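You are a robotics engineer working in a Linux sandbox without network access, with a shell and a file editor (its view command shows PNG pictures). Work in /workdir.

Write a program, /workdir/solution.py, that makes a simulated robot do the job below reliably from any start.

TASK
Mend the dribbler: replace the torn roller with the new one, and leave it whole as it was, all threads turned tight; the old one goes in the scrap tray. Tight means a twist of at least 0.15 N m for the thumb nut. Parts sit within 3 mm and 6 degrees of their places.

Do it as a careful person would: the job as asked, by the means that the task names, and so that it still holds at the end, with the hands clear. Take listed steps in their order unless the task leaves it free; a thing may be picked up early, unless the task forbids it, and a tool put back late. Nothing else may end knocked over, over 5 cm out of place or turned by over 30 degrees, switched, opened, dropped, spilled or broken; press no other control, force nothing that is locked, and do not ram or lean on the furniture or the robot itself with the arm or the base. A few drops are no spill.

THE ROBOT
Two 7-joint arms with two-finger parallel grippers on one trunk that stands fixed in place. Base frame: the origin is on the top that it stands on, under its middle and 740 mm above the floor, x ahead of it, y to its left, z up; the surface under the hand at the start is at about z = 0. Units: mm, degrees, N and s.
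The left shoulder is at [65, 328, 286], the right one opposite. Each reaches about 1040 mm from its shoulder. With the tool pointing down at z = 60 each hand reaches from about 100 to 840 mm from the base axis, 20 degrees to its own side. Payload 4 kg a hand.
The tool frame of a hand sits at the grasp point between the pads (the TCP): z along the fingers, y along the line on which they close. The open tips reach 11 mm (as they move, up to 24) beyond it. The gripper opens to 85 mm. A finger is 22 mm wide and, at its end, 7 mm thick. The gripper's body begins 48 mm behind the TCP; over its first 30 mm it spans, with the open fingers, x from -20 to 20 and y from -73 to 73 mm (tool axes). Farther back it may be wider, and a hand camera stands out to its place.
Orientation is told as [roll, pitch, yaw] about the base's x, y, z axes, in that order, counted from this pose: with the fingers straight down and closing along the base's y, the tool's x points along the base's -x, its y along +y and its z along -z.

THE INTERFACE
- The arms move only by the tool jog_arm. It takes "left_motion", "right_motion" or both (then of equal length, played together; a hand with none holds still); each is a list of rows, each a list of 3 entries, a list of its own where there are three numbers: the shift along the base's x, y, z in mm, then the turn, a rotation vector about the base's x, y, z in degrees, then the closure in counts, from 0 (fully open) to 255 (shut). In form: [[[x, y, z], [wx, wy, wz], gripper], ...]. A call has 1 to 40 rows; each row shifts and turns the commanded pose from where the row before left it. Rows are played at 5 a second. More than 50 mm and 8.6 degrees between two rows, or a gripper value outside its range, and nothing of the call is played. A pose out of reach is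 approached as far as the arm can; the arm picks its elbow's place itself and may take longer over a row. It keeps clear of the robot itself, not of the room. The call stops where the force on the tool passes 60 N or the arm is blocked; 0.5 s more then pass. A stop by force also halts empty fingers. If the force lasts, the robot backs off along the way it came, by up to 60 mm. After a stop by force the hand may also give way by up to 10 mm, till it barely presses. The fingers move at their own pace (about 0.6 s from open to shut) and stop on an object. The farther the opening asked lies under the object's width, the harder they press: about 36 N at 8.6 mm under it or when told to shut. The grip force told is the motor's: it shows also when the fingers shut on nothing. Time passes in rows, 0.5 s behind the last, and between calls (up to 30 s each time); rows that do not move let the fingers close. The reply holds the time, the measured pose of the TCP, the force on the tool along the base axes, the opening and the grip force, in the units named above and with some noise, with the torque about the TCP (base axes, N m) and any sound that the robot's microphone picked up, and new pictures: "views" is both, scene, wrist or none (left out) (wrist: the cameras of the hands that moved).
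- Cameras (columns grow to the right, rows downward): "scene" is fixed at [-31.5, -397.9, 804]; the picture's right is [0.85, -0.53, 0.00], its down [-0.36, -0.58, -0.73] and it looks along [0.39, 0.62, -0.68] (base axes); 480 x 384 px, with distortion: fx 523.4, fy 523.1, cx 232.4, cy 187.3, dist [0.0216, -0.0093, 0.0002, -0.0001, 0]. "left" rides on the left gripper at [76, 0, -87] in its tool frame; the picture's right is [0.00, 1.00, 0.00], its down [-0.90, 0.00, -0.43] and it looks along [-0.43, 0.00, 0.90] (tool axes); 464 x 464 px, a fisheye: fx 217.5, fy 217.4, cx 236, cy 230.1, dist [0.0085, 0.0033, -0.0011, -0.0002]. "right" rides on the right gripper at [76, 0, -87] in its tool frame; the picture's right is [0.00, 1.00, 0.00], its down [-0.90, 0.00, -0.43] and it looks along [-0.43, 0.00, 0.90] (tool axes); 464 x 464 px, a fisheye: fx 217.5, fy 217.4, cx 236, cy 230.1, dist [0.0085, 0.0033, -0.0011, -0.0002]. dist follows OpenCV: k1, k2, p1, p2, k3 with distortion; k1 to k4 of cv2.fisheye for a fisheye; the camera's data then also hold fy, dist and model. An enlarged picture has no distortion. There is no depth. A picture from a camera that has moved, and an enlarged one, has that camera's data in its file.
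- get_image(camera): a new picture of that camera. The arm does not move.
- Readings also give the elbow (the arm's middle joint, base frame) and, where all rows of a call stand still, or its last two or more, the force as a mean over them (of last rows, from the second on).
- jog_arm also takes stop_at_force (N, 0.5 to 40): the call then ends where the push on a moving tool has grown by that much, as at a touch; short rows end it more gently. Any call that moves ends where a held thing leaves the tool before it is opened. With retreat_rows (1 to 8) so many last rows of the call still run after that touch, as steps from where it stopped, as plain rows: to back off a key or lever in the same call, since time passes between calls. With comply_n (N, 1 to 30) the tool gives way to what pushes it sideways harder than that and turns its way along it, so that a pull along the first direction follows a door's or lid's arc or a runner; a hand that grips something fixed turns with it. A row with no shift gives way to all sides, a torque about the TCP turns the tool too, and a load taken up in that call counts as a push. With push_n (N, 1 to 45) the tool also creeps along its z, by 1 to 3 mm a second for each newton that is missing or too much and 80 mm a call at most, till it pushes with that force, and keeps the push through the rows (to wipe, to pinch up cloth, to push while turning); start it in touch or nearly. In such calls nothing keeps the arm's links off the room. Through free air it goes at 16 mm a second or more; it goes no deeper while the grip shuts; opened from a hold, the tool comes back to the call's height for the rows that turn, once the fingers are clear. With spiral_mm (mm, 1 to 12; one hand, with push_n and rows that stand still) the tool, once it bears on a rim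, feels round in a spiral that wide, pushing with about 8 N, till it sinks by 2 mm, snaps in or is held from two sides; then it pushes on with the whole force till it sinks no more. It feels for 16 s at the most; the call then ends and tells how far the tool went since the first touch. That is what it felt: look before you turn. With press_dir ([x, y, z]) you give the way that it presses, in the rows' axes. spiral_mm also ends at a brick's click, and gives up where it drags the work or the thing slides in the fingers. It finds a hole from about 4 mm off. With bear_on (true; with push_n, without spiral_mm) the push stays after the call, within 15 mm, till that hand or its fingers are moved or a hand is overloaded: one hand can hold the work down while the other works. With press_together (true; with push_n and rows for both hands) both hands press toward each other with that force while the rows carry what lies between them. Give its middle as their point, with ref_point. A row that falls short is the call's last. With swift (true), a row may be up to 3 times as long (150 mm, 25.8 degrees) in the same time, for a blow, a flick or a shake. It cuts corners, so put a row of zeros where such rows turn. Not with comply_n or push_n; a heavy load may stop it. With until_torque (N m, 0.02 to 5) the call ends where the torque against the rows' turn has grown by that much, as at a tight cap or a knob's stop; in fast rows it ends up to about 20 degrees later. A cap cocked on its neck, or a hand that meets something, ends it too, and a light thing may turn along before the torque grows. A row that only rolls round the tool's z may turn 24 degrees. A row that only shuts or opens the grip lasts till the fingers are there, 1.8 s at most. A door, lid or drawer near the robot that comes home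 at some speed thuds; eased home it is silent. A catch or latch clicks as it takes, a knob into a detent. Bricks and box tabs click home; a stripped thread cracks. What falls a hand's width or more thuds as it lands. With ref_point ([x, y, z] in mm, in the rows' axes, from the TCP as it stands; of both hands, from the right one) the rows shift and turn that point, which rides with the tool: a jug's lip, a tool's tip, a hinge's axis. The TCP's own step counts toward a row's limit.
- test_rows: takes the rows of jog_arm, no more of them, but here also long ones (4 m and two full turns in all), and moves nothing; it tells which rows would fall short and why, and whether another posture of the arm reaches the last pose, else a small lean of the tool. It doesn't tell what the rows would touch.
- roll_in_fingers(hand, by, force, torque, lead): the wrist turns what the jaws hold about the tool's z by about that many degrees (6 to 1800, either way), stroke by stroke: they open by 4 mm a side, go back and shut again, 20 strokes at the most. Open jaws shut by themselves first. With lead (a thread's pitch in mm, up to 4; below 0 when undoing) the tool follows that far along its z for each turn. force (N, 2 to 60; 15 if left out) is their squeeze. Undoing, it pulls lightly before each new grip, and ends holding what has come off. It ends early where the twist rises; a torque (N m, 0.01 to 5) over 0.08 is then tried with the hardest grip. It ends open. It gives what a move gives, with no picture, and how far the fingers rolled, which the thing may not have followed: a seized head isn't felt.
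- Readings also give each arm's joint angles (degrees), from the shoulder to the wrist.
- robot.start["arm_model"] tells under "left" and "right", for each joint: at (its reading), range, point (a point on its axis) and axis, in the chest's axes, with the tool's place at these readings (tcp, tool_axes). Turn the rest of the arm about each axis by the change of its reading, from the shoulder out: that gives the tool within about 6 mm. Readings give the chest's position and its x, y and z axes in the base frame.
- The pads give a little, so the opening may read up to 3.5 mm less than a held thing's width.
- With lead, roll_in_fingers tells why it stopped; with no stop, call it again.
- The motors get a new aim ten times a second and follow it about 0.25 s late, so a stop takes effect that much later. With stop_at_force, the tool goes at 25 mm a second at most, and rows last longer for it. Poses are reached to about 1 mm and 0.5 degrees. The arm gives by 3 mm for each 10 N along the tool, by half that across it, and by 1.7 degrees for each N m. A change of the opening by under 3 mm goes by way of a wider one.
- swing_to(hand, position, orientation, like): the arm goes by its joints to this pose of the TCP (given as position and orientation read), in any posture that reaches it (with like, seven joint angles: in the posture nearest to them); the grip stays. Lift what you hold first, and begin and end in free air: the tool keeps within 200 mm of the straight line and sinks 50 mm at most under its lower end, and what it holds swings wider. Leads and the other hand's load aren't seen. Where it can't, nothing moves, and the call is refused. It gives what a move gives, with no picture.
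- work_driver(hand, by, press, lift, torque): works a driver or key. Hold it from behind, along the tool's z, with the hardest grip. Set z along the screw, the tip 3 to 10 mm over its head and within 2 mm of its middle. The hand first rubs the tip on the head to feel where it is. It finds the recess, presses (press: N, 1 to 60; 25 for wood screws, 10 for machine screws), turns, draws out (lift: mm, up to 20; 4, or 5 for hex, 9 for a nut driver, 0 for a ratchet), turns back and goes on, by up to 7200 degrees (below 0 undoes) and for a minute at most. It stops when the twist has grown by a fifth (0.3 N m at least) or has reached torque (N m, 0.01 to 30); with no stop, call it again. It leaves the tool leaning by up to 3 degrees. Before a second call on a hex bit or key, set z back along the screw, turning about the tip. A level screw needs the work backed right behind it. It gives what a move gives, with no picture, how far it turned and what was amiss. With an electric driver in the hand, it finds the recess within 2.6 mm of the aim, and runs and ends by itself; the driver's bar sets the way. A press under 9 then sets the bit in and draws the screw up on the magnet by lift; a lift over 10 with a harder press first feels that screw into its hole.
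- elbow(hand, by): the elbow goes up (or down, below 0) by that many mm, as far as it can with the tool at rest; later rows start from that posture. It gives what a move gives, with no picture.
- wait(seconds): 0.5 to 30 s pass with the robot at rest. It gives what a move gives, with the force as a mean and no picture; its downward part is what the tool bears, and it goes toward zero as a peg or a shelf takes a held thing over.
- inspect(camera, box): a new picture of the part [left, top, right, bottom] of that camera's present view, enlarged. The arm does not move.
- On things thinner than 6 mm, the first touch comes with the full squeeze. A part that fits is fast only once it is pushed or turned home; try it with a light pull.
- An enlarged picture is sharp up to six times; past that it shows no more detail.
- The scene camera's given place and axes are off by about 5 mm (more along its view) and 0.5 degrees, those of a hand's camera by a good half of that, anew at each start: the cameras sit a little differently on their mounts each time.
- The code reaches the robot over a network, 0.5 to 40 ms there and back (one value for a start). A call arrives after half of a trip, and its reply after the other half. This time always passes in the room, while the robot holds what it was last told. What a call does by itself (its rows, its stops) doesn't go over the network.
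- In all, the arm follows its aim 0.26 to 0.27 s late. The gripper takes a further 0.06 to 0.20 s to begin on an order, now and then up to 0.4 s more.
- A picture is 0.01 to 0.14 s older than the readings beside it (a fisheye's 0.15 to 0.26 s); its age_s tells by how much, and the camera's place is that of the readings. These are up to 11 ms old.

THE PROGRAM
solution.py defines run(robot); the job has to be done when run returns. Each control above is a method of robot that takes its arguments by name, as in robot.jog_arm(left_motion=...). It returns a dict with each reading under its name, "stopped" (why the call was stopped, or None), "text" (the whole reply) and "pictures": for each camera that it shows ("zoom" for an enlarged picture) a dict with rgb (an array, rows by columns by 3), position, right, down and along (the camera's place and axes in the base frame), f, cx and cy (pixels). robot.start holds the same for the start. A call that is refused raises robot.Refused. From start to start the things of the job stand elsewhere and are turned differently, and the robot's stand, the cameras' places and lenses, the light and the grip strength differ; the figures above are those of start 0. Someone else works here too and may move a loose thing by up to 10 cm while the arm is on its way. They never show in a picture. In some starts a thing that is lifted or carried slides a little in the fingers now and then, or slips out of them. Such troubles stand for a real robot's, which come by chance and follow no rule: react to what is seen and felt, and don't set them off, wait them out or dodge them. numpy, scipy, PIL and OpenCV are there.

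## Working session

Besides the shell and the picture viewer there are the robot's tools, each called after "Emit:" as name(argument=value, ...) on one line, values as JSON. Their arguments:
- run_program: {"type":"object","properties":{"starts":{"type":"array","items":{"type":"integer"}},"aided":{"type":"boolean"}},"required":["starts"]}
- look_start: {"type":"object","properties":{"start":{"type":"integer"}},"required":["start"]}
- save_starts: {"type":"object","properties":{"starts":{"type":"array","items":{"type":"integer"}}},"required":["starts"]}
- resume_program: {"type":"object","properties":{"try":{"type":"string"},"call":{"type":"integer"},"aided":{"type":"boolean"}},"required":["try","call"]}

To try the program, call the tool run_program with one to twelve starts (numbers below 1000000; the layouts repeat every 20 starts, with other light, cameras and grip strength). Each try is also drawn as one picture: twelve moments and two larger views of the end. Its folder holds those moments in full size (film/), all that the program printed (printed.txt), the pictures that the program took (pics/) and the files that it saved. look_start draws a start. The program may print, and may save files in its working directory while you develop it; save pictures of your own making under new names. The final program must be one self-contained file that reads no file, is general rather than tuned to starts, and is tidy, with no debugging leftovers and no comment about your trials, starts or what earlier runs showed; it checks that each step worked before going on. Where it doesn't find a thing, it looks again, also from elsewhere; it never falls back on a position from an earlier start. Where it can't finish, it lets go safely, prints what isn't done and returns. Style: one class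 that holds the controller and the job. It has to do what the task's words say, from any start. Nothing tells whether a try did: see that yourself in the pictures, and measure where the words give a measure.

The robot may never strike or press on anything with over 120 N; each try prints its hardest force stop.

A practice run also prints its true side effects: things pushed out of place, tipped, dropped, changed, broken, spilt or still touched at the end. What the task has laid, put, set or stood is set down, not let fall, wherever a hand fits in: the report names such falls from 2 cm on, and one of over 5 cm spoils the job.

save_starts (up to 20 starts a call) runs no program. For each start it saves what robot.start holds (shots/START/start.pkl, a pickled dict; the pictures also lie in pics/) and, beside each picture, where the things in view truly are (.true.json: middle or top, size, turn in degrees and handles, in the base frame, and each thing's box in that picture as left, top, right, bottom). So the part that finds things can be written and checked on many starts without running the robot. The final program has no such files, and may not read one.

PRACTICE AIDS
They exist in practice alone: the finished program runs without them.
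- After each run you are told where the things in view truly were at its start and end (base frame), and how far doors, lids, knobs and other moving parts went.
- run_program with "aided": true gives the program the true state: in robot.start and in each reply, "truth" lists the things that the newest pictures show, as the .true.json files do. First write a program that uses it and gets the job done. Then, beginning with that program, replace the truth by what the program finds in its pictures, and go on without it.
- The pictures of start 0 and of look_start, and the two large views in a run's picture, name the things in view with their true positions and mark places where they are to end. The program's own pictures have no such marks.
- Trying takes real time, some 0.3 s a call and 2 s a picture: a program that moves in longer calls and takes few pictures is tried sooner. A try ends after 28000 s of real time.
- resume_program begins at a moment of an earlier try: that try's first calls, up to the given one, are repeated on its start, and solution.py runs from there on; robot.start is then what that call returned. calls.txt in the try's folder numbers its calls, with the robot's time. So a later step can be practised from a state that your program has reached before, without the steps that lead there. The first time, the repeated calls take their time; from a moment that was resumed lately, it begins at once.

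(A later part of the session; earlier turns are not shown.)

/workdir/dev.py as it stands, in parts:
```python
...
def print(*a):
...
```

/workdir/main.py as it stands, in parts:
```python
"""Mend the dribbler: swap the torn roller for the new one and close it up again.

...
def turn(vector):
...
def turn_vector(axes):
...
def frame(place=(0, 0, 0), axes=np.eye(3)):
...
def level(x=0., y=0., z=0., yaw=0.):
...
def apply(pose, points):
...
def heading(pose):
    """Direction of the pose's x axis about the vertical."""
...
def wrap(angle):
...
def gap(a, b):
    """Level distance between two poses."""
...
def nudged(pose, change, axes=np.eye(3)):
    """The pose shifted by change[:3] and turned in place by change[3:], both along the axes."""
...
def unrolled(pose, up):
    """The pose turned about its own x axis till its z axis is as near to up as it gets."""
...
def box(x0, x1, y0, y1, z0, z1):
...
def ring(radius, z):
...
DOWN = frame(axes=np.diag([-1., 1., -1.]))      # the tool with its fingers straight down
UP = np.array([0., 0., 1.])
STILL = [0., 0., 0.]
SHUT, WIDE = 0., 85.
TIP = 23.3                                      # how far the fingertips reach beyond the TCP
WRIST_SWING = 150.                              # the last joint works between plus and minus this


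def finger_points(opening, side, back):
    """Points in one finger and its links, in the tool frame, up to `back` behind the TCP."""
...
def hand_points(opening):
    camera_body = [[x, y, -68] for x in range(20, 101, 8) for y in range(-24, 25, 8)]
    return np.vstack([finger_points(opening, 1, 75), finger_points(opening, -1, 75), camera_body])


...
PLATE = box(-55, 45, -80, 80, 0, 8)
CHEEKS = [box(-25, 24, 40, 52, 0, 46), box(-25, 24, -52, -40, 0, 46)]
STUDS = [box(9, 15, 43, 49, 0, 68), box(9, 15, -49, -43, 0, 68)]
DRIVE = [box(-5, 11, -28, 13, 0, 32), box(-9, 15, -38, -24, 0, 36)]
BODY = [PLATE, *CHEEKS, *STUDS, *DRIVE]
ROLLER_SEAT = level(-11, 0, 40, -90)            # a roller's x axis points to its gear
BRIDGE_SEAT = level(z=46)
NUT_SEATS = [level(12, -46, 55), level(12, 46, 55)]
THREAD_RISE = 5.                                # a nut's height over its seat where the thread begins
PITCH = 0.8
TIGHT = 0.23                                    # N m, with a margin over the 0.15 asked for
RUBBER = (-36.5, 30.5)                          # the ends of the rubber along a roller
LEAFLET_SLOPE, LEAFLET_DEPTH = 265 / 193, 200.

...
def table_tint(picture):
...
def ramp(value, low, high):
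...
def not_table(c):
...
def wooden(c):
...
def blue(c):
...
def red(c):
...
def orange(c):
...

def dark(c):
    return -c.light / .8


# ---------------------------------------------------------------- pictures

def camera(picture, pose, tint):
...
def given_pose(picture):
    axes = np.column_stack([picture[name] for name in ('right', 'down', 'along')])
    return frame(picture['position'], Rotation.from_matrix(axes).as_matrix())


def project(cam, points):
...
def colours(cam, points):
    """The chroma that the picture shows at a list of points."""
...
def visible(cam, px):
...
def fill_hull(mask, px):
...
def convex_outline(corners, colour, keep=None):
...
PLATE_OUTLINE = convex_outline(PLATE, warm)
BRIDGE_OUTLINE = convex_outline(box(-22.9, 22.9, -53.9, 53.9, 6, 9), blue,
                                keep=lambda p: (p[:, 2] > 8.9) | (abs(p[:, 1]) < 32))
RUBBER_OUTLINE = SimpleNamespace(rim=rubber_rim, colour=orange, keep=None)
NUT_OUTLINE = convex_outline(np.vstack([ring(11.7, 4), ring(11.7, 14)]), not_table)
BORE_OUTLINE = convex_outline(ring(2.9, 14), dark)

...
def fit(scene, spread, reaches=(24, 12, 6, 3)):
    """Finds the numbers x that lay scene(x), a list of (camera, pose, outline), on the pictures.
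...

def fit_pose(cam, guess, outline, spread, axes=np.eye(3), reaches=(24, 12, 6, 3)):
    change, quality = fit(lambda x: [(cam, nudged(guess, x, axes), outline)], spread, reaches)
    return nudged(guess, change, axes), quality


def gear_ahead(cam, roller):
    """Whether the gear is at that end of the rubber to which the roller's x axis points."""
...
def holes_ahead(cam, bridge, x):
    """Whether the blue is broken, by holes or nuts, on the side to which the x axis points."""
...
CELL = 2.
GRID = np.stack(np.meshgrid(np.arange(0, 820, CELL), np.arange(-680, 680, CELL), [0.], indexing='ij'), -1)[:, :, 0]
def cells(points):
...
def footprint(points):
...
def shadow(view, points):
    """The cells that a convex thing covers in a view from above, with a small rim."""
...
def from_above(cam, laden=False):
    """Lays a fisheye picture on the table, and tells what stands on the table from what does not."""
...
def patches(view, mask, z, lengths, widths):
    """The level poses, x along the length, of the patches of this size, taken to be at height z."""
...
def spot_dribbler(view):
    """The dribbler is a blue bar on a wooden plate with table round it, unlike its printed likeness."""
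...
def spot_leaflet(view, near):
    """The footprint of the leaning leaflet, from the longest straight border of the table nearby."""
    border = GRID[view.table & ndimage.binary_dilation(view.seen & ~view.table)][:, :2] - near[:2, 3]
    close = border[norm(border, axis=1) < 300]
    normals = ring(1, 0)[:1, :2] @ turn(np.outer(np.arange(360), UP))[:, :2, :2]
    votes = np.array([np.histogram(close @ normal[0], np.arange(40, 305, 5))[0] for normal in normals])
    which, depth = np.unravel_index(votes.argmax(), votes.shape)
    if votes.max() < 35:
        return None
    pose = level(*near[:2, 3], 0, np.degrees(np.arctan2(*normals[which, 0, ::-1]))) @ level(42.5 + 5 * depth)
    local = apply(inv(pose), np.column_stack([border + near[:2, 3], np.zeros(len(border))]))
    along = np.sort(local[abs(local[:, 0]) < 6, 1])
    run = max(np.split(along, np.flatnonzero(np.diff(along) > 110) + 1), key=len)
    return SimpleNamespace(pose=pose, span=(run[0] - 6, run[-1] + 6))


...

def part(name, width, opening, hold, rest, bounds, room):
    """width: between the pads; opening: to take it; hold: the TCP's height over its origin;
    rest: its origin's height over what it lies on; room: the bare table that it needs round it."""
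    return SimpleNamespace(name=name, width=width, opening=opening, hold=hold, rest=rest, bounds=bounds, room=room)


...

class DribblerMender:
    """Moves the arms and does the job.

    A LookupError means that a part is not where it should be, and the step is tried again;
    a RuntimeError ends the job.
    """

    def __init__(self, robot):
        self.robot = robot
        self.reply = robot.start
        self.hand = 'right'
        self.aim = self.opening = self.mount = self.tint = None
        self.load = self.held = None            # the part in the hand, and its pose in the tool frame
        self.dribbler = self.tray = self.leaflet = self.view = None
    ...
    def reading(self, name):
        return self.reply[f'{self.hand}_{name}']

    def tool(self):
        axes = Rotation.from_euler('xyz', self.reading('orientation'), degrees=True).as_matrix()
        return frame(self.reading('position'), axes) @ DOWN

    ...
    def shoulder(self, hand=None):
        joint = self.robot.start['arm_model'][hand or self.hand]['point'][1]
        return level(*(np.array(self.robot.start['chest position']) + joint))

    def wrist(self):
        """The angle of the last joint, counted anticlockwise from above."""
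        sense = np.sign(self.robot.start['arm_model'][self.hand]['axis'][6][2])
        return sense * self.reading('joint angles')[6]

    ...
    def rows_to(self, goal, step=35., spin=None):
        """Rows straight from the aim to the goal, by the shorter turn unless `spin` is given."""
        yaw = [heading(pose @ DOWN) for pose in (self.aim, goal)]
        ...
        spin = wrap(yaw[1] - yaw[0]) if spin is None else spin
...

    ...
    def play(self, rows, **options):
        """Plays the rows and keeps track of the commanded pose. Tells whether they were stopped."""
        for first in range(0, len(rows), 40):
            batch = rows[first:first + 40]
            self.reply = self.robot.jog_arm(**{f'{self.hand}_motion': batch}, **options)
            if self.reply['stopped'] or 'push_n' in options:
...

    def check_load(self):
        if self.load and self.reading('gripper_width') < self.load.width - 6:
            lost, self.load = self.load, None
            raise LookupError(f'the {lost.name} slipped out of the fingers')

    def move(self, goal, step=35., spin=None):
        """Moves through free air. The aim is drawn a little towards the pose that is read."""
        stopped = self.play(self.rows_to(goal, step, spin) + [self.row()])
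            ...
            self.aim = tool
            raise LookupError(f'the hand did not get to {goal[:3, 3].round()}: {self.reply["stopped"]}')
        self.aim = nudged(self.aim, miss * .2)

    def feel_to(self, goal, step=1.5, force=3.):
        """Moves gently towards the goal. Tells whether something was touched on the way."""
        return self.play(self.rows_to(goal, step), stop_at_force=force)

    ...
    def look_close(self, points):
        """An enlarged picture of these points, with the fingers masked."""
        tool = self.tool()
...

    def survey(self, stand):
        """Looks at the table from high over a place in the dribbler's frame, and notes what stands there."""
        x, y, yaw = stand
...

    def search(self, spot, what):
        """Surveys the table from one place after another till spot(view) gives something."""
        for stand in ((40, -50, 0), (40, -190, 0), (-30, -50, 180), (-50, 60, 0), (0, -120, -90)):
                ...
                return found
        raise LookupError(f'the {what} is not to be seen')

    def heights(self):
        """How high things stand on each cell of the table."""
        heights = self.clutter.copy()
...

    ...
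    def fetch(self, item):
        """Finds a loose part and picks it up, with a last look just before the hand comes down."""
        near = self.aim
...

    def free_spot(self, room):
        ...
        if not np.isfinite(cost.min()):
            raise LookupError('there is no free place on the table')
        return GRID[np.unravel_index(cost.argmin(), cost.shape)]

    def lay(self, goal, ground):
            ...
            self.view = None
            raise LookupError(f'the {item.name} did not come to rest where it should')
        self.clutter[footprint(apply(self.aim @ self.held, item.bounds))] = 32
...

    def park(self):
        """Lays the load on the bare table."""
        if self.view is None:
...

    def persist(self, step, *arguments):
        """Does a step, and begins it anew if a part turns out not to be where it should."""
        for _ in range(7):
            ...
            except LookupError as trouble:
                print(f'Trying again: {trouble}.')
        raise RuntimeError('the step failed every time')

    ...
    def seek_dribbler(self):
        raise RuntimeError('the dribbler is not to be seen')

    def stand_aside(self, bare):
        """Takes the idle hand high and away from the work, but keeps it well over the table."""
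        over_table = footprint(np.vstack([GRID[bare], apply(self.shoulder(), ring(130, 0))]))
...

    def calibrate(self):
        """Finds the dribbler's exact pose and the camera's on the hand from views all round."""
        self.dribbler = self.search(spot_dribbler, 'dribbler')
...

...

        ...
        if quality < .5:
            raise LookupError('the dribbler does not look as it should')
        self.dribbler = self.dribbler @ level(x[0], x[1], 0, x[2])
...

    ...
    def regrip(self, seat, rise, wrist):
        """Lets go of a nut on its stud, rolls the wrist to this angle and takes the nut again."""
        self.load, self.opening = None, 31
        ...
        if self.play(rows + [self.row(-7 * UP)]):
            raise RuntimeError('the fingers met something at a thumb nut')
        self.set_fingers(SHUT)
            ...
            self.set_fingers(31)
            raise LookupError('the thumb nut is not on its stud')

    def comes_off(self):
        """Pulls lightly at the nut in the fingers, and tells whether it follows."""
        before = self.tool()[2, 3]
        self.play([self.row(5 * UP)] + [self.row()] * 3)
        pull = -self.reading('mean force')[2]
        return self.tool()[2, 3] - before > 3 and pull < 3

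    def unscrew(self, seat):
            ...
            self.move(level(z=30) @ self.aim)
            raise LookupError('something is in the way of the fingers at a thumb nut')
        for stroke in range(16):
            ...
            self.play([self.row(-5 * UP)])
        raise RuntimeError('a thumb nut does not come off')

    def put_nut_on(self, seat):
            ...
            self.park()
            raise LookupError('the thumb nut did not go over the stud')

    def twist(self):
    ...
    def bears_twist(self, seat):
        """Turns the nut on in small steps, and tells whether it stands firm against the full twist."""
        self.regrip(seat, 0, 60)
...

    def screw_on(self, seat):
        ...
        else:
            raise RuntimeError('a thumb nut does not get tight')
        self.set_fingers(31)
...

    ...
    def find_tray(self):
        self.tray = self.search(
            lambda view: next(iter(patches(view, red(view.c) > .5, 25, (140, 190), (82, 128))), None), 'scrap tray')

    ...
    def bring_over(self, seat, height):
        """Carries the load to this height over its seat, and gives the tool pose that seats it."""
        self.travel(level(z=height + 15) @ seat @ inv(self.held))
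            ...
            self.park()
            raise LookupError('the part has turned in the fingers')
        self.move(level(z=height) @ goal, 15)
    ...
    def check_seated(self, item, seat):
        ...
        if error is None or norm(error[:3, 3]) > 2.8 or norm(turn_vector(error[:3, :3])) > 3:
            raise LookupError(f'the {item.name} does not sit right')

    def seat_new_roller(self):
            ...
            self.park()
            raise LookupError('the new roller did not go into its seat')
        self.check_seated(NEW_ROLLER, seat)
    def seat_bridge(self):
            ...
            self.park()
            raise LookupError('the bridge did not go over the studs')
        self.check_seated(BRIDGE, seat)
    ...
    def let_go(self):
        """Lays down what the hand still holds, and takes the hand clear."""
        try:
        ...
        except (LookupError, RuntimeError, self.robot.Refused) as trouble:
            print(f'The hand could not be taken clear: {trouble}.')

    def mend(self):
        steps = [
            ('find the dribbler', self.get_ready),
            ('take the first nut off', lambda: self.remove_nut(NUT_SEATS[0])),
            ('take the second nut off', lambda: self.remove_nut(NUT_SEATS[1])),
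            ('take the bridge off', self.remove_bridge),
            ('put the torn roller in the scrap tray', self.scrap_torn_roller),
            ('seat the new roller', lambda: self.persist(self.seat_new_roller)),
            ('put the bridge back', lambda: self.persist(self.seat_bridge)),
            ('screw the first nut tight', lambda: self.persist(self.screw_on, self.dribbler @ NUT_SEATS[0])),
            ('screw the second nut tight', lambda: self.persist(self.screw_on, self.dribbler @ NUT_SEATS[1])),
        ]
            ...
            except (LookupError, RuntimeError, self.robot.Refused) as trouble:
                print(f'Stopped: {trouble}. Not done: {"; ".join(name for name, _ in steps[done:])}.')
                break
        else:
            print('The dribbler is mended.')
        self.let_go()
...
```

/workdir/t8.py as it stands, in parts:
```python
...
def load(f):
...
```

```bash
cd /workdir && cp main.py main_v1.py && python3 - <<'E'
src = open('main.py').read()
head = src[:src.index('class DribblerMender:')]
def rep(a, b):
    global head
    assert head.count(a) == 1, a
    head = head.replace(a, b)
rep("""WRIST_SWING = 150.                              # the last joint works between plus and minus this
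""", """SWING = 120.                                    # a stroke at a nut takes the wrist this far either way
""")
rep("""    camera_body = [[x, y, -68] for x in range(20, 101, 8) for y in range(-24, 25, 8)]
    return np.vstack([finger_points(opening, 1, 75), finger_points(opening, -1, 75), camera_body])
""", """    camera_body = [[x, y, -68] for x in range(20, 101, 8) for y in range(-24, 25, 8)]
    return np.vstack([finger_points(opening, 1, 75), finger_points(opening, -1, 75), camera_body, ring(80, -130)])
""")
rep("""BODY = [PLATE, *CHEEKS, *STUDS, *DRIVE]
""", """BODY = [PLATE, *CHEEKS, *STUDS, *DRIVE]
COVER = [box(-23, 23, -54, 54, 0, 55), box(-13, 10, -15, 15, 0, 71)]       # the bridge in its place
""")
rep("""PITCH = 0.8
""", """STROKE_RISE = .8 * SWING / 180                  # from the thread's pitch
""")
rep("""def dark(c):
    return -c.light / .8
""", """def grey(c):
    return ramp(np.hypot(c.r - .23, c.b - .22), .27, .1)


def dark(c):
    return -(c.light + c.b) / .5
""")
rep("""RUBBER_OUTLINE = SimpleNamespace(rim=rubber_rim, colour=orange, keep=None)
NUT_OUTLINE = convex_outline(np.vstack([ring(11.7, 4), ring(11.7, 14)]), not_table)
""", """NEW_RUBBER_OUTLINE = SimpleNamespace(rim=rubber_rim, colour=orange, keep=None)
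TORN_RUBBER_OUTLINE = SimpleNamespace(rim=rubber_rim, colour=grey, keep=None)
NUT_OUTLINE = convex_outline(np.vstack([ring(11.7, 4), ring(11.7, 14)]), brass)
""")
rep("""def fit_pose(cam, guess, outline, spread, axes=np.eye(3), reaches=(24, 12, 6, 3)):
    change, quality = fit(lambda x: [(cam, nudged(guess, x, axes), outline)], spread, reaches)
""", """def fit_pose(cams, guess, outline, spread, axes=np.eye(3), reaches=(32, 16, 8, 4, 3)):
    change, quality = fit(lambda x: [(cam, nudged(guess, x, axes), outline) for cam in cams], spread, reaches)
""")
rep("""    normals = ring(1, 0)[:1, :2] @ turn(np.outer(np.arange(360), UP))[:, :2, :2]
    votes = np.array([np.histogram(close @ normal[0], np.arange(40, 305, 5))[0] for normal in normals])
    which, depth = np.unravel_index(votes.argmax(), votes.shape)
    if votes.max() < 35:
        return None
    pose = level(*near[:2, 3], 0, np.degrees(np.arctan2(*normals[which, 0, ::-1]))) @ level(42.5 + 5 * depth)
""", """    votes = np.array([np.histogram(close @ level(yaw=yaw)[:2, 0], np.arange(40, 305, 5))[0] for yaw in range(360)])
    yaw, depth = np.unravel_index(votes.argmax(), votes.shape)
    if votes.max() < 35:
        return None
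    pose = level(*near[:2, 3], 0, yaw) @ level(42.5 + 5 * depth)
""")
i = head.index('def part(')
head = head[:i] + '''def part(name, outline, bounds, **measures):
    """width: between the pads; opening: to take it; hold: the TCP's height over its origin;
    rest: its origin's height over what it lies on; room: the bare table that it needs round it."""
    return SimpleNamespace(name=name, outline=outline, bounds=bounds, **measures)


ROLLER = dict(bounds=box(-53, 53, -9, 9, -9, 9), width=18, opening=32, hold=17, rest=9, room=78)
NEW_ROLLER = part('new roller', NEW_RUBBER_OUTLINE, **ROLLER)
TORN_ROLLER = part('torn roller', TORN_RUBBER_OUTLINE, **ROLLER)
NUT = part('thumb nut', NUT_OUTLINE, box(-12, 12, -12, 12, 0, 14), width=24, opening=36, hold=27.5, rest=0, room=55)
BRIDGE = part('bridge', BRIDGE_OUTLINE, box(-23, 23, -54, 54, 0, 25), width=30, opening=46, hold=35, rest=0, room=88)
ROLLER_REVERSED = level(sum(RUBBER), 0, 0, 180)     # the same rubber with the gear at its other end


def fit_part(cams, item, guess):
    """The pose of a part that lies near the guess in all these pictures, and how well it fits."""
    pose, quality = fit_pose(cams, guess, item.outline, [8, 8, 6, 5, 5, 8])
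    if item is BRIDGE and not holes_ahead(cams[-1], pose, 12):
        pose = pose @ level(yaw=180)
    if item in (NEW_ROLLER, TORN_ROLLER):
        if not gear_ahead(cams[-1], pose):
            pose = pose @ ROLLER_REVERSED
        pose, quality = fit_pose(cams, pose, item.outline, [8, 8, 6, 5, 5, 8], reaches=(12, 6, 3))
        pose = unrolled(pose, UP)
    return pose, quality


def grips(item):
    """The tool poses, in a part's frame, in which it can be taken, each with a cost."""
    if item is NUT:
        return [(0, level(z=item.hold, yaw=yaw) @ DOWN) for yaw in range(0, 360, 30)]
    if item is BRIDGE:
        return [(0, level(z=item.hold, yaw=yaw) @ DOWN) for yaw in (0, 180)]
    return [(abs(shift) / 5 + 2 * (abs(shift) > 9) + abs(lean) / 6 + rise,
             frame((shift, 0, 0), turn([lean, 0, 0])) @ level(z=item.hold + rise, yaw=yaw) @ DOWN)
            for shift in (0, 7, -7, 15, -15, 23, -23) for lean in (0, 8, -8, 16, -16, 26, -26)
            for rise in (0, 2.5) for yaw in (0, 180)]


def crowding(heights):
    """A function that tells how near a set of points comes to what stands on the table."""
    widened = [cv2.dilate(heights.astype(np.float32), cv2.getStructuringElement(cv2.MORPH_ELLIPSE, (size, size)))
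               for size in (7, 5, 3, 1)]

    def cost(points):
        where = cells(points)
        hits = np.array([np.sum(points[:, 2] < wide[where] + .8) for wide in widened])
        return (hits > 0) @ [1, 2, 6, 10] + hits[-1] / 5
    return cost


'''
open('head.py', 'w').write(head)
E
cat > body.py <<'E'
class DribblerMender:
    """Moves the arms and does the job.

    A LookupError means that a part is not where it should be, and the step is tried again;
    a RuntimeError ends the job.
    """

    def __init__(self, robot):
        self.robot = robot
        self.reply = robot.start
        self.hand = self.idle = None
        self.aim = self.opening = self.mount = self.tint = None
        self.load = self.held = None            # the part in the hand, and its pose in the tool frame
        self.dribbler = self.tray = self.leaflet = self.view = None
        self.clutter = np.full(GRID.shape[:2], 32.)
        self.covered = True                     # whether the bridge is on
        self.fast_nuts = [True, True]
        self.bad_places = []

    # ------------------------------------------------------------ readings and motion

    def reading(self, name):
        return self.reply[f'{self.hand}_{name}']

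    def tool(self):
        axes = Rotation.from_euler('xyz', self.reading('orientation'), degrees=True).as_matrix()
        return frame(self.reading('position'), axes) @ DOWN

    def use(self, hand):
        """Makes this hand the one that moves and looks."""
        start = self.robot.start
        self.hand, self.opening = hand, WIDE
        self.aim = self.tool()
        axes = Rotation.from_euler('xyz', start[f'{hand}_orientation'], degrees=True).as_matrix()
        self.mount = inv(frame(start[f'{hand}_position'], axes) @ DOWN) @ given_pose(start['pictures'][hand])
        self.tint = table_tint(start['pictures'][hand])

    def shoulder(self, hand=None):
        joint = self.robot.start['arm_model'][hand or self.hand]['point'][1]
        return level(*(np.array(self.robot.start['chest position']) + joint))

    def bearing(self, pose):
        x, y = pose[:2, 3] - self.shoulder()[:2, 3]
        return np.degrees(np.arctan2(y, x))

    def wrist(self, goal=None):
        """The last joint's angle, now or at the goal, if the elbow were at its highest.

        It is zero where the tool's x axis points away from the shoulder.
        """
        joint = self.reading('joint angles')[6]
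        now = joint + wrap(heading(self.aim) - self.bearing(self.aim) - joint)
        if goal is None:
            return now
        then = wrap(heading(goal) - self.bearing(goal))
        return then + 360 * np.sign(now) if abs(then) > 172 and then * now < 0 else then

    def upright(self, place, wrist):
        """The tool pointing down at this place, with the last joint at this angle."""
        return level(*place, self.bearing(frame(place)) + wrist - 180) @ DOWN

    def strain(self, goal):
        """A cost that grows as the goal takes the last joint far, or towards its stops."""
        wrist = self.wrist(goal)
        return max(abs(wrist) - 140, 0) / 20 + abs(wrist - self.wrist()) / 250

    def row(self, shift=STILL, spin=STILL):
        counts = int(np.clip(round((WIDE - self.opening) * 3), 0, 255))
        return [[float(v) for v in shift], [float(v) for v in spin], counts]

    def rows_to(self, goal, step=35., spin=None):
        """Rows straight from the aim to the goal, by the shorter turn unless `spin` is given."""
        yaw = [np.degrees(np.arctan2(-pose[0, 1], pose[1, 1])) for pose in (self.aim, goal)]
        lean = [turn_vector((level(yaw=-y) @ pose @ DOWN)[:3, :3]) for y, pose in zip(yaw, (self.aim, goal))]
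        spin = wrap(yaw[1] - yaw[0] - (spin or 0)) + (spin or 0)
        shift = goal[:3, 3] - self.aim[:3, 3]
        count = int(max(1, np.ceil(norm(shift) / step), np.ceil(np.hypot(spin, norm(lean[1] - lean[0])) / 8)))
        axes = [turn(UP * (yaw[0] + spin * t)) @ turn(lean[0] + (lean[1] - lean[0]) * t)
                for t in np.linspace(0, 1, count + 1)]
        return [self.row(shift / count, turn_vector(b @ a.T)) for a, b in zip(axes, axes[1:])]

    def rolling(self, angle):
        count = int(np.ceil(abs(angle) / 20.01))
        return [self.row(spin=-self.aim[:3, 2] * angle / count) for _ in range(count)]

    def play(self, rows, **options):
        """Plays the rows and keeps track of the commanded pose. Tells whether they were stopped."""
        for first in range(0, len(rows), 40):
            batch = rows[first:first + 40]
            self.reply = self.robot.jog_arm(**{f'{self.hand}_motion': batch}, **options)
            for shift, spin, _ in batch:
                self.aim = nudged(self.aim, np.r_[shift, spin])
            if self.reply['stopped'] or 'push_n' in options:
                self.aim = self.tool()
                break
        if self.load and self.reading('gripper_width') < self.load.width - 6:
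            lost, self.load = self.load, None
            raise LookupError(f'the {lost.name} slipped out of the fingers')
        return bool(self.reply['stopped'])

    def settle(self):
        """Draws the aim a little towards the pose that is read in free air; tells whether the two agree."""
        tool = self.tool()
        miss = np.r_[tool[:3, 3] - self.aim[:3, 3], turn_vector(tool[:3, :3] @ self.aim[:3, :3].T)]
        there = norm(miss[:3]) < 8 and norm(miss[3:]) < 4
        self.aim = nudged(self.aim, miss * .2) if there else tool
        return there

    def move(self, goal, step=35., spin=None):
        """Moves through free air."""
        if self.play(self.rows_to(goal, step, spin) + [self.row()]) or not self.settle():
            raise LookupError(f'the hand did not get to {goal[:3, 3].round()}')

    def feel_to(self, goal, step=1.5, force=3.):
        """Moves gently towards the goal. Tells whether something was touched on the way."""
        return self.play(self.rows_to(goal, step), stop_at_force=force)

    def set_fingers(self, opening):
        self.opening = opening
        if opening > SHUT:
            self.load = None
        self.play([self.row()])

    def glide(self, goal, step=45.):
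        """Moves through free air, turning the way that the wrist has room for, and keeps the elbow up."""
        self.move(goal, step, self.wrist(goal) - self.wrist() + wrap(self.bearing(goal) - self.bearing(self.aim)))
        if not self.load and abs(self.wrist() - self.reading('joint angles')[6]) > 25:
            self.reply = self.robot.elbow(hand=self.hand, by=300)

    def travel(self, goal, opening=None):
        """Goes to the goal over whatever stands between. The goal is raised if it is lower than is safe."""
        start, way = self.aim[:2, 3], goal[:2, 3] - self.aim[:2, 3]
        share = np.clip((GRID[..., :2] - start) @ way / max(way @ way, 1e-6), 0, 1)
        distance = norm(GRID[..., :2] - start - share[..., None] * way, axis=-1)
        heights = self.heights()
        safe = max(heights[distance < 75].max() + 48, heights[distance < 110].max() - 40)
        if self.aim[2, 3] < safe - 4:
            self.move(level(z=safe - self.aim[2, 3]) @ self.aim, 25)
        self.opening = opening or self.opening
        self.glide(level(z=max(safe - goal[2, 3], 0)) @ goal, 30 if self.load else 45)

    # ------------------------------------------------------------ looking

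    def look(self):
        picture = self.robot.get_image(camera=self.hand)['pictures'][self.hand]
        return camera(picture, self.tool() @ self.mount, self.tint)

    def look_close(self, points):
        """An enlarged picture of these points, with the fingers masked."""
        tool = self.tool()
        whole = camera(self.robot.start['pictures'][self.hand], tool @ self.mount, self.tint)
        px = project(whole, points)
        half = np.clip(np.ptp(px, axis=0).max() / 2 + 14, 45, 150)
        middle = np.clip((px.min(0) + px.max(0)) / 2, half, whole.rgb.shape[0] - half)
        area = [int(v) for v in (*(middle - half), *(middle + half))]
        cam = camera(self.robot.inspect(camera=self.hand, box=area)['pictures']['zoom'], whole.pose, self.tint)
        cam.hidden = np.zeros(cam.rgb.shape[:2], np.uint8)
        for side in (-1, 1):
            finger = finger_points(self.reading('gripper_width') - 1, side, 45)
            fill_hull(cam.hidden, project(cam, apply(tool, finger)))
        return cam

    def survey(self, x=40, y=-50, yaw=0):
        """Looks at the table from high over a place in the dribbler's frame, and notes what stands there."""
        stand = self.dribbler @ level(x, y, 330, yaw) @ DOWN
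        self.travel(self.upright(stand[:3, 3], np.clip(self.wrist(stand), -160, 160)), None if self.load else WIDE)
        view = self.view = from_above(self.look(), laden=bool(self.load))
        clutter = np.where(view.bare, 0., np.where(wooden(view.c), 12., 32.))
        clutter[shadow(view, apply(self.dribbler, np.vstack([PLATE, box(-25, 25, -58, 58, 0, 72)])))] = 0
        self.clutter[view.seen] = ndimage.median_filter(clutter, 3)[view.seen]
        if not self.load and (yaw == 0 or self.leaflet is None):
            self.leaflet = spot_leaflet(view, self.dribbler) or self.leaflet
        return view

    def search(self, spot, what):
        """Surveys the table from one place after another till spot(view) gives something."""
        for stand in ((40, -50, 0), (40, -190, 0), (-30, -50, 180), (-50, 60, 0), (0, -120, -90)):
            found = spot(self.survey(*stand))
            if found is not None:
                return found
        raise LookupError(f'the {what} is not to be seen')

    def heights(self):
        """How high things stand on each cell of the table."""
        heights = self.clutter.copy()
        for block in BODY + COVER * self.covered:
            covered = footprint(apply(self.dribbler, block))
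            heights[covered] = np.maximum(heights[covered], block[:, 2].max())
        if self.leaflet:
            x, y, _ = np.moveaxis(apply(inv(self.leaflet.pose), GRID), -1, 0)
            under = (x > -3) & (x < LEAFLET_DEPTH) & (y > self.leaflet.span[0]) & (y < self.leaflet.span[1])
            heights[under] = np.minimum((x[under] + 3) * LEAFLET_SLOPE, 268)
        return heights

    def spot_part(self, view, item, near):
        """Where the view shows such a part, if it lay on the table; of several, the one nearest to `near`."""
        c = view.c
        if item is NEW_ROLLER:
            found = [p @ level(-np.mean(RUBBER)) for p in patches(view, orange(c) > .5, 9, (48, 95), (9, 30))]
        elif item is TORN_ROLLER:
            body = ndimage.binary_opening(grey(c) > .5, iterations=2)
            found = [p @ level(-np.mean(RUBBER)) for p in patches(view, body, 9, (52, 105), (11, 28))]
        elif item is BRIDGE:
            found = [p @ level(z=-9, yaw=90) for p in patches(view, blue(c) > .6, 9, (88, 145), (36, 72))]
        else:
            found = [p @ level(z=-9) for p in patches(view, ~view.bare, 9, (19, 38), (17, 33))]
        return min(found, key=lambda pose: gap(pose, near), default=None)

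    def locate(self, item, guesses, over):
        """Looks at a part from two sides, ending at the tool pose `over`, and gives its exact pose."""
        cams = []
        for side in (55, 0):
            self.travel(over @ level(y=side), item.opening)
            cams.append(self.look_close(np.vstack([apply(guess, item.bounds) for guess in guesses])))
        for guess in guesses:
            pose, quality = fit_part(cams, item, guess)
            if quality > .55:
                return pose
        raise LookupError(f'the {item.name} is not where it was')

    def measure_load(self):
        """Finds anew how the part lies in the fingers, and lays it aside if that cannot be told."""
        tool, item = self.tool(), self.load
        outline, spread = (BORE_OUTLINE, [4, .3, .01, .01, .01, .01]) if item is NUT else (item.outline, [5, .5, 1.5, .1, 3, .4])
        cam = self.look_close(apply(tool @ self.held, item.bounds))
        pose, quality = fit_pose([cam], tool @ self.held, outline, spread, tool[:3, :3])
        if quality < .4:
            self.park()
            raise LookupError(f'the {item.name} did not lie as it should in the fingers')
        self.held = inv(tool) @ pose

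    # ------------------------------------------------------------ taking and putting down

    def plan_grasp(self, item, pose, seat):
        """The tool pose and opening that take the part most squarely, with room for the hand."""
        self.clutter[shadow(self.view, apply(pose, item.bounds))] = 0
        crowded = crowding(self.heights())
        plans = []
        for opening in (item.opening, item.opening - 6):
            hand = hand_points(opening)
            for cost, grip in grips(item):
                grasp = pose @ grip
                cost += crowded(apply(grasp, hand)) + self.strain(grasp) + (item.opening - opening) / 4
                plans.append((cost + (0 if seat is None else self.strain(seat @ grip)), grasp, opening))
        return min(plans, key=lambda plan: plan[0])[1:]

    def take(self, item, pose, grasp):
        """Comes down round a part from over it, shuts the fingers on it and lifts it."""
        opening = self.opening
        arrived = not self.feel_to(grasp, 5, 4) or gap(self.aim, grasp) + abs(self.aim[2, 3] - grasp[2, 3]) < 4
        if arrived:
            self.set_fingers(SHUT)
        if arrived and -5 < self.reading('gripper_width') - item.width < 2.5:
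            self.load, self.held = item, inv(self.tool()) @ pose
            self.held[1, 3] = 0
            if item in (NEW_ROLLER, TORN_ROLLER):
                self.held = unrolled(self.held, -UP)
            if not self.feel_to(level(z=25) @ self.aim, 5, 15):
                return
        self.set_fingers(opening)
        self.move(self.aim @ level(z=-30))
        raise LookupError(f'the fingers did not get the {item.name}')

    def fetch(self, item, seat=None):
        """Finds a loose part and picks it up, with a last look just before the hand comes down."""
        near = self.aim
        rough = self.search(lambda view: self.spot_part(view, item, near), item.name)
        self.clutter[shadow(self.view, apply(rough, item.bounds * 1.15))] = 0
        sight = self.view.eye - rough[:3, 3]
        guesses = [level(*sight * rise / sight[2]) @ rough for rise in (0, 14, 30, 46, 60)]
        pose = self.locate(item, guesses, level(z=80) @ self.plan_grasp(item, rough, seat)[0])
        grasp, opening = self.plan_grasp(item, pose, seat)
        self.travel(grasp @ level(z=-70), opening)
        self.move(grasp @ level(z=-42))
        cam = self.look_close(apply(pose, item.bounds))
        still, quality = fit_pose([cam], pose, item.outline, [4, 4, .01, .01, .01, 3])
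        if quality < .45 or gap(still, pose) > 2.5:
            raise LookupError(f'the {item.name} has moved')
        self.take(item, pose, grasp)

    def hold(self, item, seat=None):
        if self.load is not item:
            self.fetch(item, seat)

    def free_place(self):
        """The tool pose that lays the load on bare table nearby, with room for it and for the hand."""
        item, heights = self.load, self.heights()
        clear = ndimage.distance_transform_edt(ndimage.binary_closing(self.view.bare) & (heights < 40)) * CELL
        away = lambda pose: norm(GRID[..., :2] - pose[:2, 3], axis=-1)
        cost = away(self.aim) / 40 + np.maximum(item.room - clear, 0) / 4
        keep_off = [(self.shoulder(), 290), (level(), 190), (self.idle, 260)] + [(p, 60) for p in self.bad_places]
        for pose, distance in keep_off:
            cost += np.maximum(distance + 50 - away(pose), 0) / 40 + np.maximum(distance - away(pose), 0) / 4
        cost[clear < .7 * item.room] = np.inf
        cost, places = cost[::5, ::5].ravel(), GRID[::5, ::5].reshape(-1, 3)
        flat = level(z=item.rest) @ inv(self.held)
        flat = level(yaw=heading(self.aim) - heading(flat)) @ flat
        crowded, hand = crowding(heights), hand_points(item.opening)
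        goals = [(cost[k], level(*places[k], yaw) @ flat) for k in np.argsort(cost)[:80] for yaw in (0, 45, -45, 90, -90)]
        cost, goal = min(((c + crowded(apply(g, hand)) + 2 * self.strain(g), g) for c, g in goals), key=lambda x: x[0])
        if not np.isfinite(cost):
            raise LookupError('there is no free place on the table')
        return goal

    def lay(self, goal):
        """Lowers the load till it rests, with the tool at about the goal, and lets go."""
        item = self.load
        self.move(level(z=18) @ goal, 20)
        if not self.feel_to(level(z=-10) @ goal, 2.5) or self.aim[2, 3] > goal[2, 3] + 15:
            raise LookupError(f'the {item.name} did not come to rest where it should')
        self.clutter[footprint(apply(self.aim @ self.held, item.bounds))] = 32
        self.set_fingers(item.opening)
        self.move(self.aim @ level(z=-45), 15)

    def look_past_load(self, points):
        """An enlarged picture of these points, with the load masked too."""
        cam = self.look_close(points)
        fill_hull(cam.hidden, project(cam, apply(self.tool() @ self.held, self.load.bounds * 1.1)))
        return cam

    def park(self):
        """Lays the load on the bare table."""
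        item = self.load
        for _ in range(5):
            goal = self.free_place()
            try:
                self.travel(level(z=60) @ goal)
                ground = np.vstack([ring(share * item.room, 0) for share in (.3, .5)]) + goal[:3, 3] * [1, 1, 0]
                cam = self.look_past_load(ground)
                shown = ground[visible(cam, project(cam, ground)[None])[0]]
                if len(shown) == 0 or not_table(colours(cam, shown)).mean() < .25:
                    return self.lay(goal)
            except LookupError:
                if not self.load:
                    raise
            self.bad_places.append(goal)
        raise RuntimeError(f'the {item.name} cannot be put down')

    def clear_away(self, item):
        self.hold(item)
        self.park()

    def persist(self, step, *arguments):
        """Does a step, and begins it anew if a part turns out not to be where it should."""
        for _ in range(8):
            try:
                return step(*arguments)
            except LookupError as trouble:
                print(f'Trying again: {trouble}.')
        raise RuntimeError('the step failed every time')

    # ------------------------------------------------------------ getting ready

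    def get_ready(self):
        views = []
        for hand in ('left', 'right'):
            self.use(hand)
            views.append(from_above(camera(self.robot.start['pictures'][hand], self.aim @ self.mount, self.tint)))
        sightings = [pose for pose in map(spot_dribbler, views) if pose is not None]
        self.dribbler = sightings[-1] if sightings else self.seek_dribbler()
        worker, idle = ('right', 'left') if gap(self.dribbler, self.shoulder('right')) < 620 else ('left', 'right')
        self.use(idle)
        self.stand_aside(views[0].bare | views[1].bare)
        self.idle = self.aim
        self.use(worker)
        self.persist(self.calibrate)

    def seek_dribbler(self):
        """Looks all round with each hand, from higher up."""
        for hand in ('right', 'left'):
            self.use(hand)
            place = np.r_[self.aim[:2, 3], 440]
            self.move(frame(place, self.aim[:3, :3]))
            for wrist in (135, 45, -45, -135):
                self.glide(self.upright(place, wrist))
                pose = spot_dribbler(from_above(self.look()))
                if pose is not None:
                    return pose
        raise RuntimeError('the dribbler is not to be seen')

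    def stand_aside(self, bare):
        """Takes the idle hand high and away from the work, but keeps it well over the table."""
        over_table = footprint(np.vstack([GRID[bare], apply(self.shoulder(), ring(130, 0))]))
        inside = ndimage.distance_transform_edt(over_table) * CELL
        reach = norm(GRID[..., :2] - self.shoulder()[:2, 3], axis=-1)
        away = norm(GRID[..., :2] - self.dribbler[:2, 3], axis=-1)
        score = np.minimum(inside, 160) * 2 + np.minimum(away, 360) - reach / 10
        score[(reach < 215) | (reach > 450) | (GRID[..., 0] < 230)] = -np.inf
        place = GRID[np.unravel_index(score.argmax(), score.shape)] + 450 * UP
        self.move(level(z=450 - self.aim[2, 3]) @ self.aim)
        self.glide(self.upright(place, np.clip(self.wrist(), -130, 130)), 25)

    def calibrate(self):
        """Finds the dribbler's exact pose and the camera's on the hand from views all round."""
        self.dribbler = self.search(spot_dribbler, 'dribbler')
        cams, sense = [], 1 if self.wrist() > 0 else -1
        for wrist, x, y, z in ((135, 40, -50, 175), (135, 30, 45, 125), (45, 30, -45, 150),
                               (-45, 30, 45, 130), (-45, 40, -50, 175), (-135, 30, 45, 150)):
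            self.travel(self.upright(self.dribbler[:3, 3], sense * wrist) @ DOWN @ level(x, y, z) @ DOWN)
            cams.append(self.look_close(apply(self.dribbler, np.vstack([PLATE, *STUDS]))))

        def scene(x):
            pose, slip = self.dribbler @ level(x[0], x[1], 0, x[2]), nudged(np.eye(4), x[3:])
            moved = [SimpleNamespace(**{**vars(cam), 'pose': cam.pose @ slip}) for cam in cams]
            return [(cam, *item) for cam in moved
                    for item in ((pose, PLATE_OUTLINE), (pose @ BRIDGE_SEAT, BRIDGE_OUTLINE))]

        x, quality = fit(scene, [8, 8, 5, 3, 3, 3, .5, .5, .5])
        if quality < .5:
            raise LookupError('the dribbler does not look as it should')
        self.dribbler = self.dribbler @ level(x[0], x[1], 0, x[2])
        self.mount = self.mount @ nudged(np.eye(4), x[3:])

    # ------------------------------------------------------------ the thumb nuts

    def straddle(self, seat, rise):
        """Puts the open fingers round a nut that is this high over its seat, with the wrist in the middle."""
        self.travel(self.upright(seat[:3, 3] + 65 * UP, 0), NUT_OPENING)
        if self.feel_to(self.upright(seat[:3, 3] + (rise + NUT.hold + 7) * UP, 0), 5, 4):
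            self.move(level(z=30) @ self.aim)
            raise LookupError('something is in the way of the fingers at a thumb nut')

    def regrip(self, seat, rise, wrist):
        """Lets go of a nut on its stud, rolls the wrist to this angle and takes the nut again."""
        self.opening = NUT_OPENING
        over = self.upright(seat[:3, 3] + (rise + NUT.hold + 7) * UP, self.wrist())
        rows = [self.row()] * 2 + self.rows_to(over) + self.rolling(wrist - self.wrist()) + [self.row(-7 * UP)]
        if self.play(rows) or not self.settle():
            raise RuntimeError('the fingers met something at a thumb nut')
        self.set_fingers(SHUT)
        if not -5 < self.reading('gripper_width') - NUT.width < 2.5:
            self.set_fingers(NUT_OPENING)
            raise LookupError('the thumb nut is not on its stud')

    def comes_off(self):
        """Pulls lightly at the nut in the fingers, and tells whether it follows."""
        before = self.tool()[2, 3]
        self.play([self.row(5 * UP)] + [self.row()] * 3)
        follows = self.tool()[2, 3] - before > 3 and self.reading('mean force')[2] > -3
        self.play([self.row(-5 * UP)])
        return follows

    def unscrew(self, seat):
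        """Ends with the nut off its thread, in the fingers."""
        self.straddle(seat, 0)
        for stroke in range(24):
            rise = min(stroke * STROKE_RISE, THREAD_RISE)
            self.regrip(seat, rise, -SWING)
            self.play(self.rolling(2 * SWING) + [self.row(STROKE_RISE * UP)])
            if rise > THREAD_RISE - 1.5 and self.comes_off() and self.reading('gripper_width') > NUT.width - 5:
                self.load, self.held = NUT, DOWN @ level(z=-NUT.hold)
                return
        raise RuntimeError('a thumb nut does not come off')

    def take_nut_off(self, index):
        self.survey()
        self.persist(self.unscrew, self.dribbler @ NUT_SEATS[index])
        self.fast_nuts[index] = False
        self.persist(self.clear_away, NUT)

    def put_nut_on(self, seat):
        """Lowers a nut over the stud, down to where the thread begins."""
        self.hold(NUT)
        start = level(z=THREAD_RISE) @ seat
        self.travel(self.upright(start[:3, 3] + (NUT.hold + 25) * UP, np.clip(self.wrist(), -SWING, SWING)))
        self.measure_load()
        goal = frame(start[:3, 3] - self.aim[:3, :3] @ self.held[:3, 3], self.aim[:3, :3])
        self.move(level(z=14) @ goal, 15)
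        self.feel_to(level(z=-4) @ goal)
        if self.aim[2, 3] > goal[2, 3] + 4.5:
            self.play([self.row()] * 5, push_n=8, spiral_mm=4)
        if not -3.5 < self.aim[2, 3] - goal[2, 3] < 4.5:
            self.park()
            raise LookupError('the thumb nut did not go over the stud')
        self.set_fingers(NUT_OPENING)

    def start_thread(self, seat):
        for _ in range(5):
            self.regrip(seat, THREAD_RISE, SWING)
            self.play([self.row(-2 * UP)] + self.rolling(-2 * SWING), until_torque=.15)
            if not self.comes_off():
                return
        self.set_fingers(NUT_OPENING)
        raise LookupError('the thread does not take the thumb nut')

    def bears_twist(self, seat):
        """Turns the nut on in small steps, and tells whether it stands firm against the full twist."""
        self.regrip(seat, 0, 40)
        twists = [0.]
        for _ in range(26):
            self.play(self.rolling(-3) + [self.row()])
            twists.append(self.reading('moment')[2])
            if np.mean(twists[-2:]) > TIGHT:
                return True
        return np.convolve(twists, np.ones(3) / 3).max() > .19

    def screw_on(self, index):
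        seat = self.dribbler @ NUT_SEATS[index]
        self.put_nut_on(seat)
        self.straddle(seat, THREAD_RISE)
        self.start_thread(seat)
        for stroke in range(1, 20):
            self.regrip(seat, max(THREAD_RISE - stroke * STROKE_RISE, 0), SWING)
            rows = [self.row(-STROKE_RISE * UP)] + self.rolling(-2 * SWING)
            if self.play(rows, until_torque=.15) and self.bears_twist(seat):
                break
        else:
            raise RuntimeError('a thumb nut does not get tight')
        self.set_fingers(NUT_OPENING)
        self.fast_nuts[index] = True
        try:
            self.check_seated(NUT, seat)
        except LookupError as trouble:
            print('CHECK', trouble)

    # ------------------------------------------------------------ the bridge and the rollers

    def take_bridge_off(self):
        self.persist(self.clear_away, BRIDGE)
        self.covered = False

    def find_tray(self):
        self.tray = self.search(
            lambda view: next(iter(patches(view, red(view.c) > .5, 25, (140, 190), (82, 128))), None), 'scrap tray')

    def take_torn_roller(self):
        """Takes it from its seat or, if the fingers find nothing there, from wherever it lies."""
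        pose = self.dribbler @ ROLLER_SEAT
        grasp = min((pose @ level(z=TORN_ROLLER.hold, yaw=yaw) @ DOWN for yaw in (0, 180)), key=self.strain)
        self.travel(level(z=45) @ grasp, TORN_ROLLER.opening)
        try:
            self.take(TORN_ROLLER, pose, grasp)
        except LookupError:
            self.fetch(TORN_ROLLER)

    def scrap_torn_roller(self):
        self.find_tray()
        if not self.load:
            self.take_torn_roller()
        lying = [level(*self.tray[:2, 3], 13, heading(self.tray) + yaw) @ inv(self.held) for yaw in (0, 180)]
        goal = min(lying, key=self.strain)
        self.travel(level(z=90) @ goal)
        tray = level(z=-self.tray[2, 3]) @ self.tray
        cam = self.look_past_load(apply(tray, TRAY))
        moved, quality = fit_pose([cam], tray, TRAY_OUTLINE, [10, 10, .01, .01, .01, 8])
        if quality < .4:
            raise LookupError('the scrap tray has moved')
        goal = moved @ inv(tray) @ goal
        self.lay(goal)
        try:
            self.check_seated(TORN_ROLLER, goal @ self.held)
        except LookupError as trouble:
            print('CHECK', trouble)

    def bring_over(self, seat, height):
        """Carries the load to this height over its seat, and gives the tool pose that seats it."""
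        self.travel(level(z=height + 15) @ seat @ inv(self.held))
        self.measure_load()
        goal = seat @ inv(self.held)
        if goal[2, 2] > -np.cos(np.radians(8)):
            self.park()
            raise LookupError('the part has turned in the fingers')
        self.move(level(z=height) @ goal, 15)
        return goal

    def check_seated(self, item, seat):
        self.move(level(z=30) @ self.aim, 15)
        error = inv(seat) @ self.locate(item, [seat], level(z=25) @ self.aim)
        if norm(error[:3, 3]) > 2.8 or (item is not NUT and norm(turn_vector(error[:3, :3])) > 4):
            raise LookupError(f'the {item.name} does not sit right')

    def seat_new_roller(self):
        seat = self.dribbler @ ROLLER_SEAT
        self.hold(NEW_ROLLER, seat)
        if abs(self.held[0, 3]) > 10:
            self.park()
            self.fetch(NEW_ROLLER, seat)
        goal = self.bring_over(seat, 15)
        self.feel_to(level(z=-2.5) @ goal)
        for swing in (1.5, 3):
            if self.aim[2, 3] < goal[2, 3] + 3:
                break
            along = seat[:3, 0] * swing / 8
            wiggle = [self.row(along)] * 8 + [self.row(-along)] * 16 + [self.row(along)] * 8
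            self.play([self.row()] * 3 + wiggle, push_n=3)
            self.feel_to(level(z=-2.5) @ goal)
        if self.aim[2, 3] > goal[2, 3] + 3:
            self.park()
            raise LookupError('the new roller did not go into its seat')
        self.set_fingers(NEW_ROLLER.opening)
        self.check_seated(NEW_ROLLER, seat)

    def seat_bridge(self):
        seat = self.dribbler @ BRIDGE_SEAT
        self.hold(BRIDGE, seat)
        goal = self.bring_over(seat, 28)
        self.feel_to(level(z=-3) @ goal, 2, 4)
        if self.aim[2, 3] > goal[2, 3] + 3:
            self.play([self.row()] * 5, push_n=8, spiral_mm=4)
        if self.aim[2, 3] > goal[2, 3] + 3:
            self.park()
            raise LookupError('the bridge did not go over the studs')
        self.set_fingers(BRIDGE.opening)
        self.check_seated(BRIDGE, seat)
        self.covered = True

    # ------------------------------------------------------------ the job

    def let_go(self):
        """Lays down what the hand still holds, and takes the hand clear."""
        try:
            if self.load:
                self.park()
            self.set_fingers(max(self.opening, NUT_OPENING))
            self.move(level(z=max(250 - self.aim[2, 3], 0)) @ self.aim)
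        except (LookupError, RuntimeError, self.robot.Refused) as trouble:
            print(f'The hand could not be taken clear: {trouble}.')

    def mend(self):
        steps = [
            ('find the dribbler', self.get_ready),
            ('take the first nut off', lambda: self.take_nut_off(0)),
            ('take the second nut off', lambda: self.take_nut_off(1)),
            ('take the bridge off', self.take_bridge_off),
            ('put the torn roller in the scrap tray', lambda: self.persist(self.scrap_torn_roller)),
            ('seat the new roller', lambda: self.persist(self.seat_new_roller)),
            ('put the bridge back', lambda: self.persist(self.seat_bridge)),
            ('screw the first nut tight', lambda: self.persist(self.screw_on, 0)),
            ('screw the second nut tight', lambda: self.persist(self.screw_on, 1)),
        ]
        for done, (_, step) in enumerate(steps):
            try:
                step()
            except (LookupError, RuntimeError, self.robot.Refused) as trouble:
                print(f'Stopped: {trouble}. Not done: {"; ".join(name for name, _ in steps[done:])}.')
                break
        else:
            print('The dribbler is mended.')
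        self.let_go()


def run(robot):
    DribblerMender(robot).mend()
E
python3 - <<'E'
h=open('/workdir/head.py').read()
h=h.replace("""SWING = 120. ""","""NUT_OPENING = 31.                               # round a nut on its stud; any wider meets the bridge's block
SWING = 120. """)
h=h.replace("""LEAFLET_SLOPE, LEAFLET_DEPTH""","""TRAY = np.array([[x * 80, y * 50, z] for x, y in ((1, .8), (.87, 1)) for x in (x, -x) for y in (y, -y) for z in (0, 30)])
LEAFLET_SLOPE, LEAFLET_DEPTH""")
h=h.replace("""BORE_OUTLINE =""","""TRAY_OUTLINE = convex_outline(TRAY, red)
BORE_OUTLINE =""")
open('/workdir/main.py','w').write(h+open('/workdir/body.py').read())
E
rm head.py body.py; python3 -c "import main"; cat t9.py | head -40; python3 - <<'E'
import pickle
p=pickle.load(open('/workdir/runs/011_start0/pics.pkl','rb'))
print([(n,s['load']) for n,c,s in p]); print(p[-1][1].keys())
E
ls runs/011_start0/pics/*.png | wc -l
```

```text
from main import *
import pickle,json,time
from PIL import Image
np.set_printoptions(precision=1,suppress=True,linewidth=170)
class R: Refused=KeyError
ims=[]
for s in range(20):
    R.start=pickle.load(open(f'shots/{s}/start.pkl','rb')); m=DribblerMender(R); views=[]; out=[]
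    t0=time.time()
    for h in ('left','right'):
        m.use(h); v=from_above(camera(R.start['pictures'][h],m.aim@m.mount,m.tint)); views.append(v)
        d=spot_dribbler(v); out.append(None if d is None else np.r_[d[:2,3],heading(d)])
        if d is not None: m.dribbler=d
    m.use('left'); got=[]
    m.move=lambda g,*a: got.append(np.r_[g[:3,3],heading(g@DOWN)])
    m.stand_aside(views[0].bare|views[1].bare)
    print(s,*out,got[-1],round(time.time()-t0,1))
for s in (0,2,3,6,10,12,17,19):
    st,L=pickle.load(open(f'runs/008_start{s}/data.pkl','rb')); R.start=st; m=DribblerMender(R); m.use('right')
    m.reply=L[0][2]; m.aim=m.tool()
    v=from_above(camera(L[0][1]['pictures']['right'],m.aim@m.mount,m.tint)); m.dribbler=spot_dribbler(v)
    m.travel=lambda *a:None; m.look=lambda:v.cam; m.survey((0,0,0))
    p=m.spot_part(v,NEW_ROLLER,m.aim); tr=patches(v, red(v.c) > .5, 25, (140, 190), (82, 128))
    T={t['name']:t for t in L[0][1]['truth']}
    f=lambda p:None if p is None else np.r_[p[:3,3],heading(p)]
    print(s,'drib',f(m.dribbler),'roller',f(p),T['new roller']['centre'],T['new roller']['yaw'],'tray',[f(t) for t in tr],'leaf',f(m.leaflet.pose),np.array(m.leaflet.span), 'nuts',f(m.spot_part(v,NUT,m.aim)),f(m.spot_part(v,TORN_ROLLER,m.aim)))
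    if s in(10,19): p[2,3]=17
    mg=m.margins(NEW_ROLLER,p); t0=time.time()
    try:
        g,o=m.plan_grasp(NEW_ROLLER,p,mg); print('    grasp',(inv(p)@g)[:3,3],turn_vector((inv(p)@g@DOWN)[:3,:3]),o,round(time.time()-t0,2))
    except LookupError as e: print(e)
    h=m.heights(); rgb=sample(v.cam.rgb,project(v.cam,GRID)).astype(np.uint8); rgb[~v.table]//=2
    hm=cv2.applyColorMap(np.clip(h*2.5,0,255).astype(np.uint8),cv2.COLORMAP_JET)[...,::-1]
    ims.append(np.vstack([rgb[50:330,130:600],hm[50:330,130:600]]))
Image.fromarray(np.vstack([np.hstack(ims[:4]),np.hstack(ims[4:])])).save('pics/m.png')
[(4, None), (6, None), (8, None), (10, None), (12, None), (14, None), (16, None), (18, None), (63, 'thumb nut'), (70, None), (115, 'thumb nut'), (122, None), (129, 'bridge'), (136, None), (143, 'torn roller'), (150, None), (152, None), (158, None), (160, None), (162, None), (169, 'new roller'), (174, None), (177, None), (179, None), (181, None), (188, 'bridge'), (193, None), (195, None), (197, None), (204, 'thumb nut'), (206, 'thumb nut'), (249, None), (251, None), (258, 'thumb nut')]
dict_keys(['pose', 'tint', 'hidden', 'f', 'centre', 'dist'])
37
```

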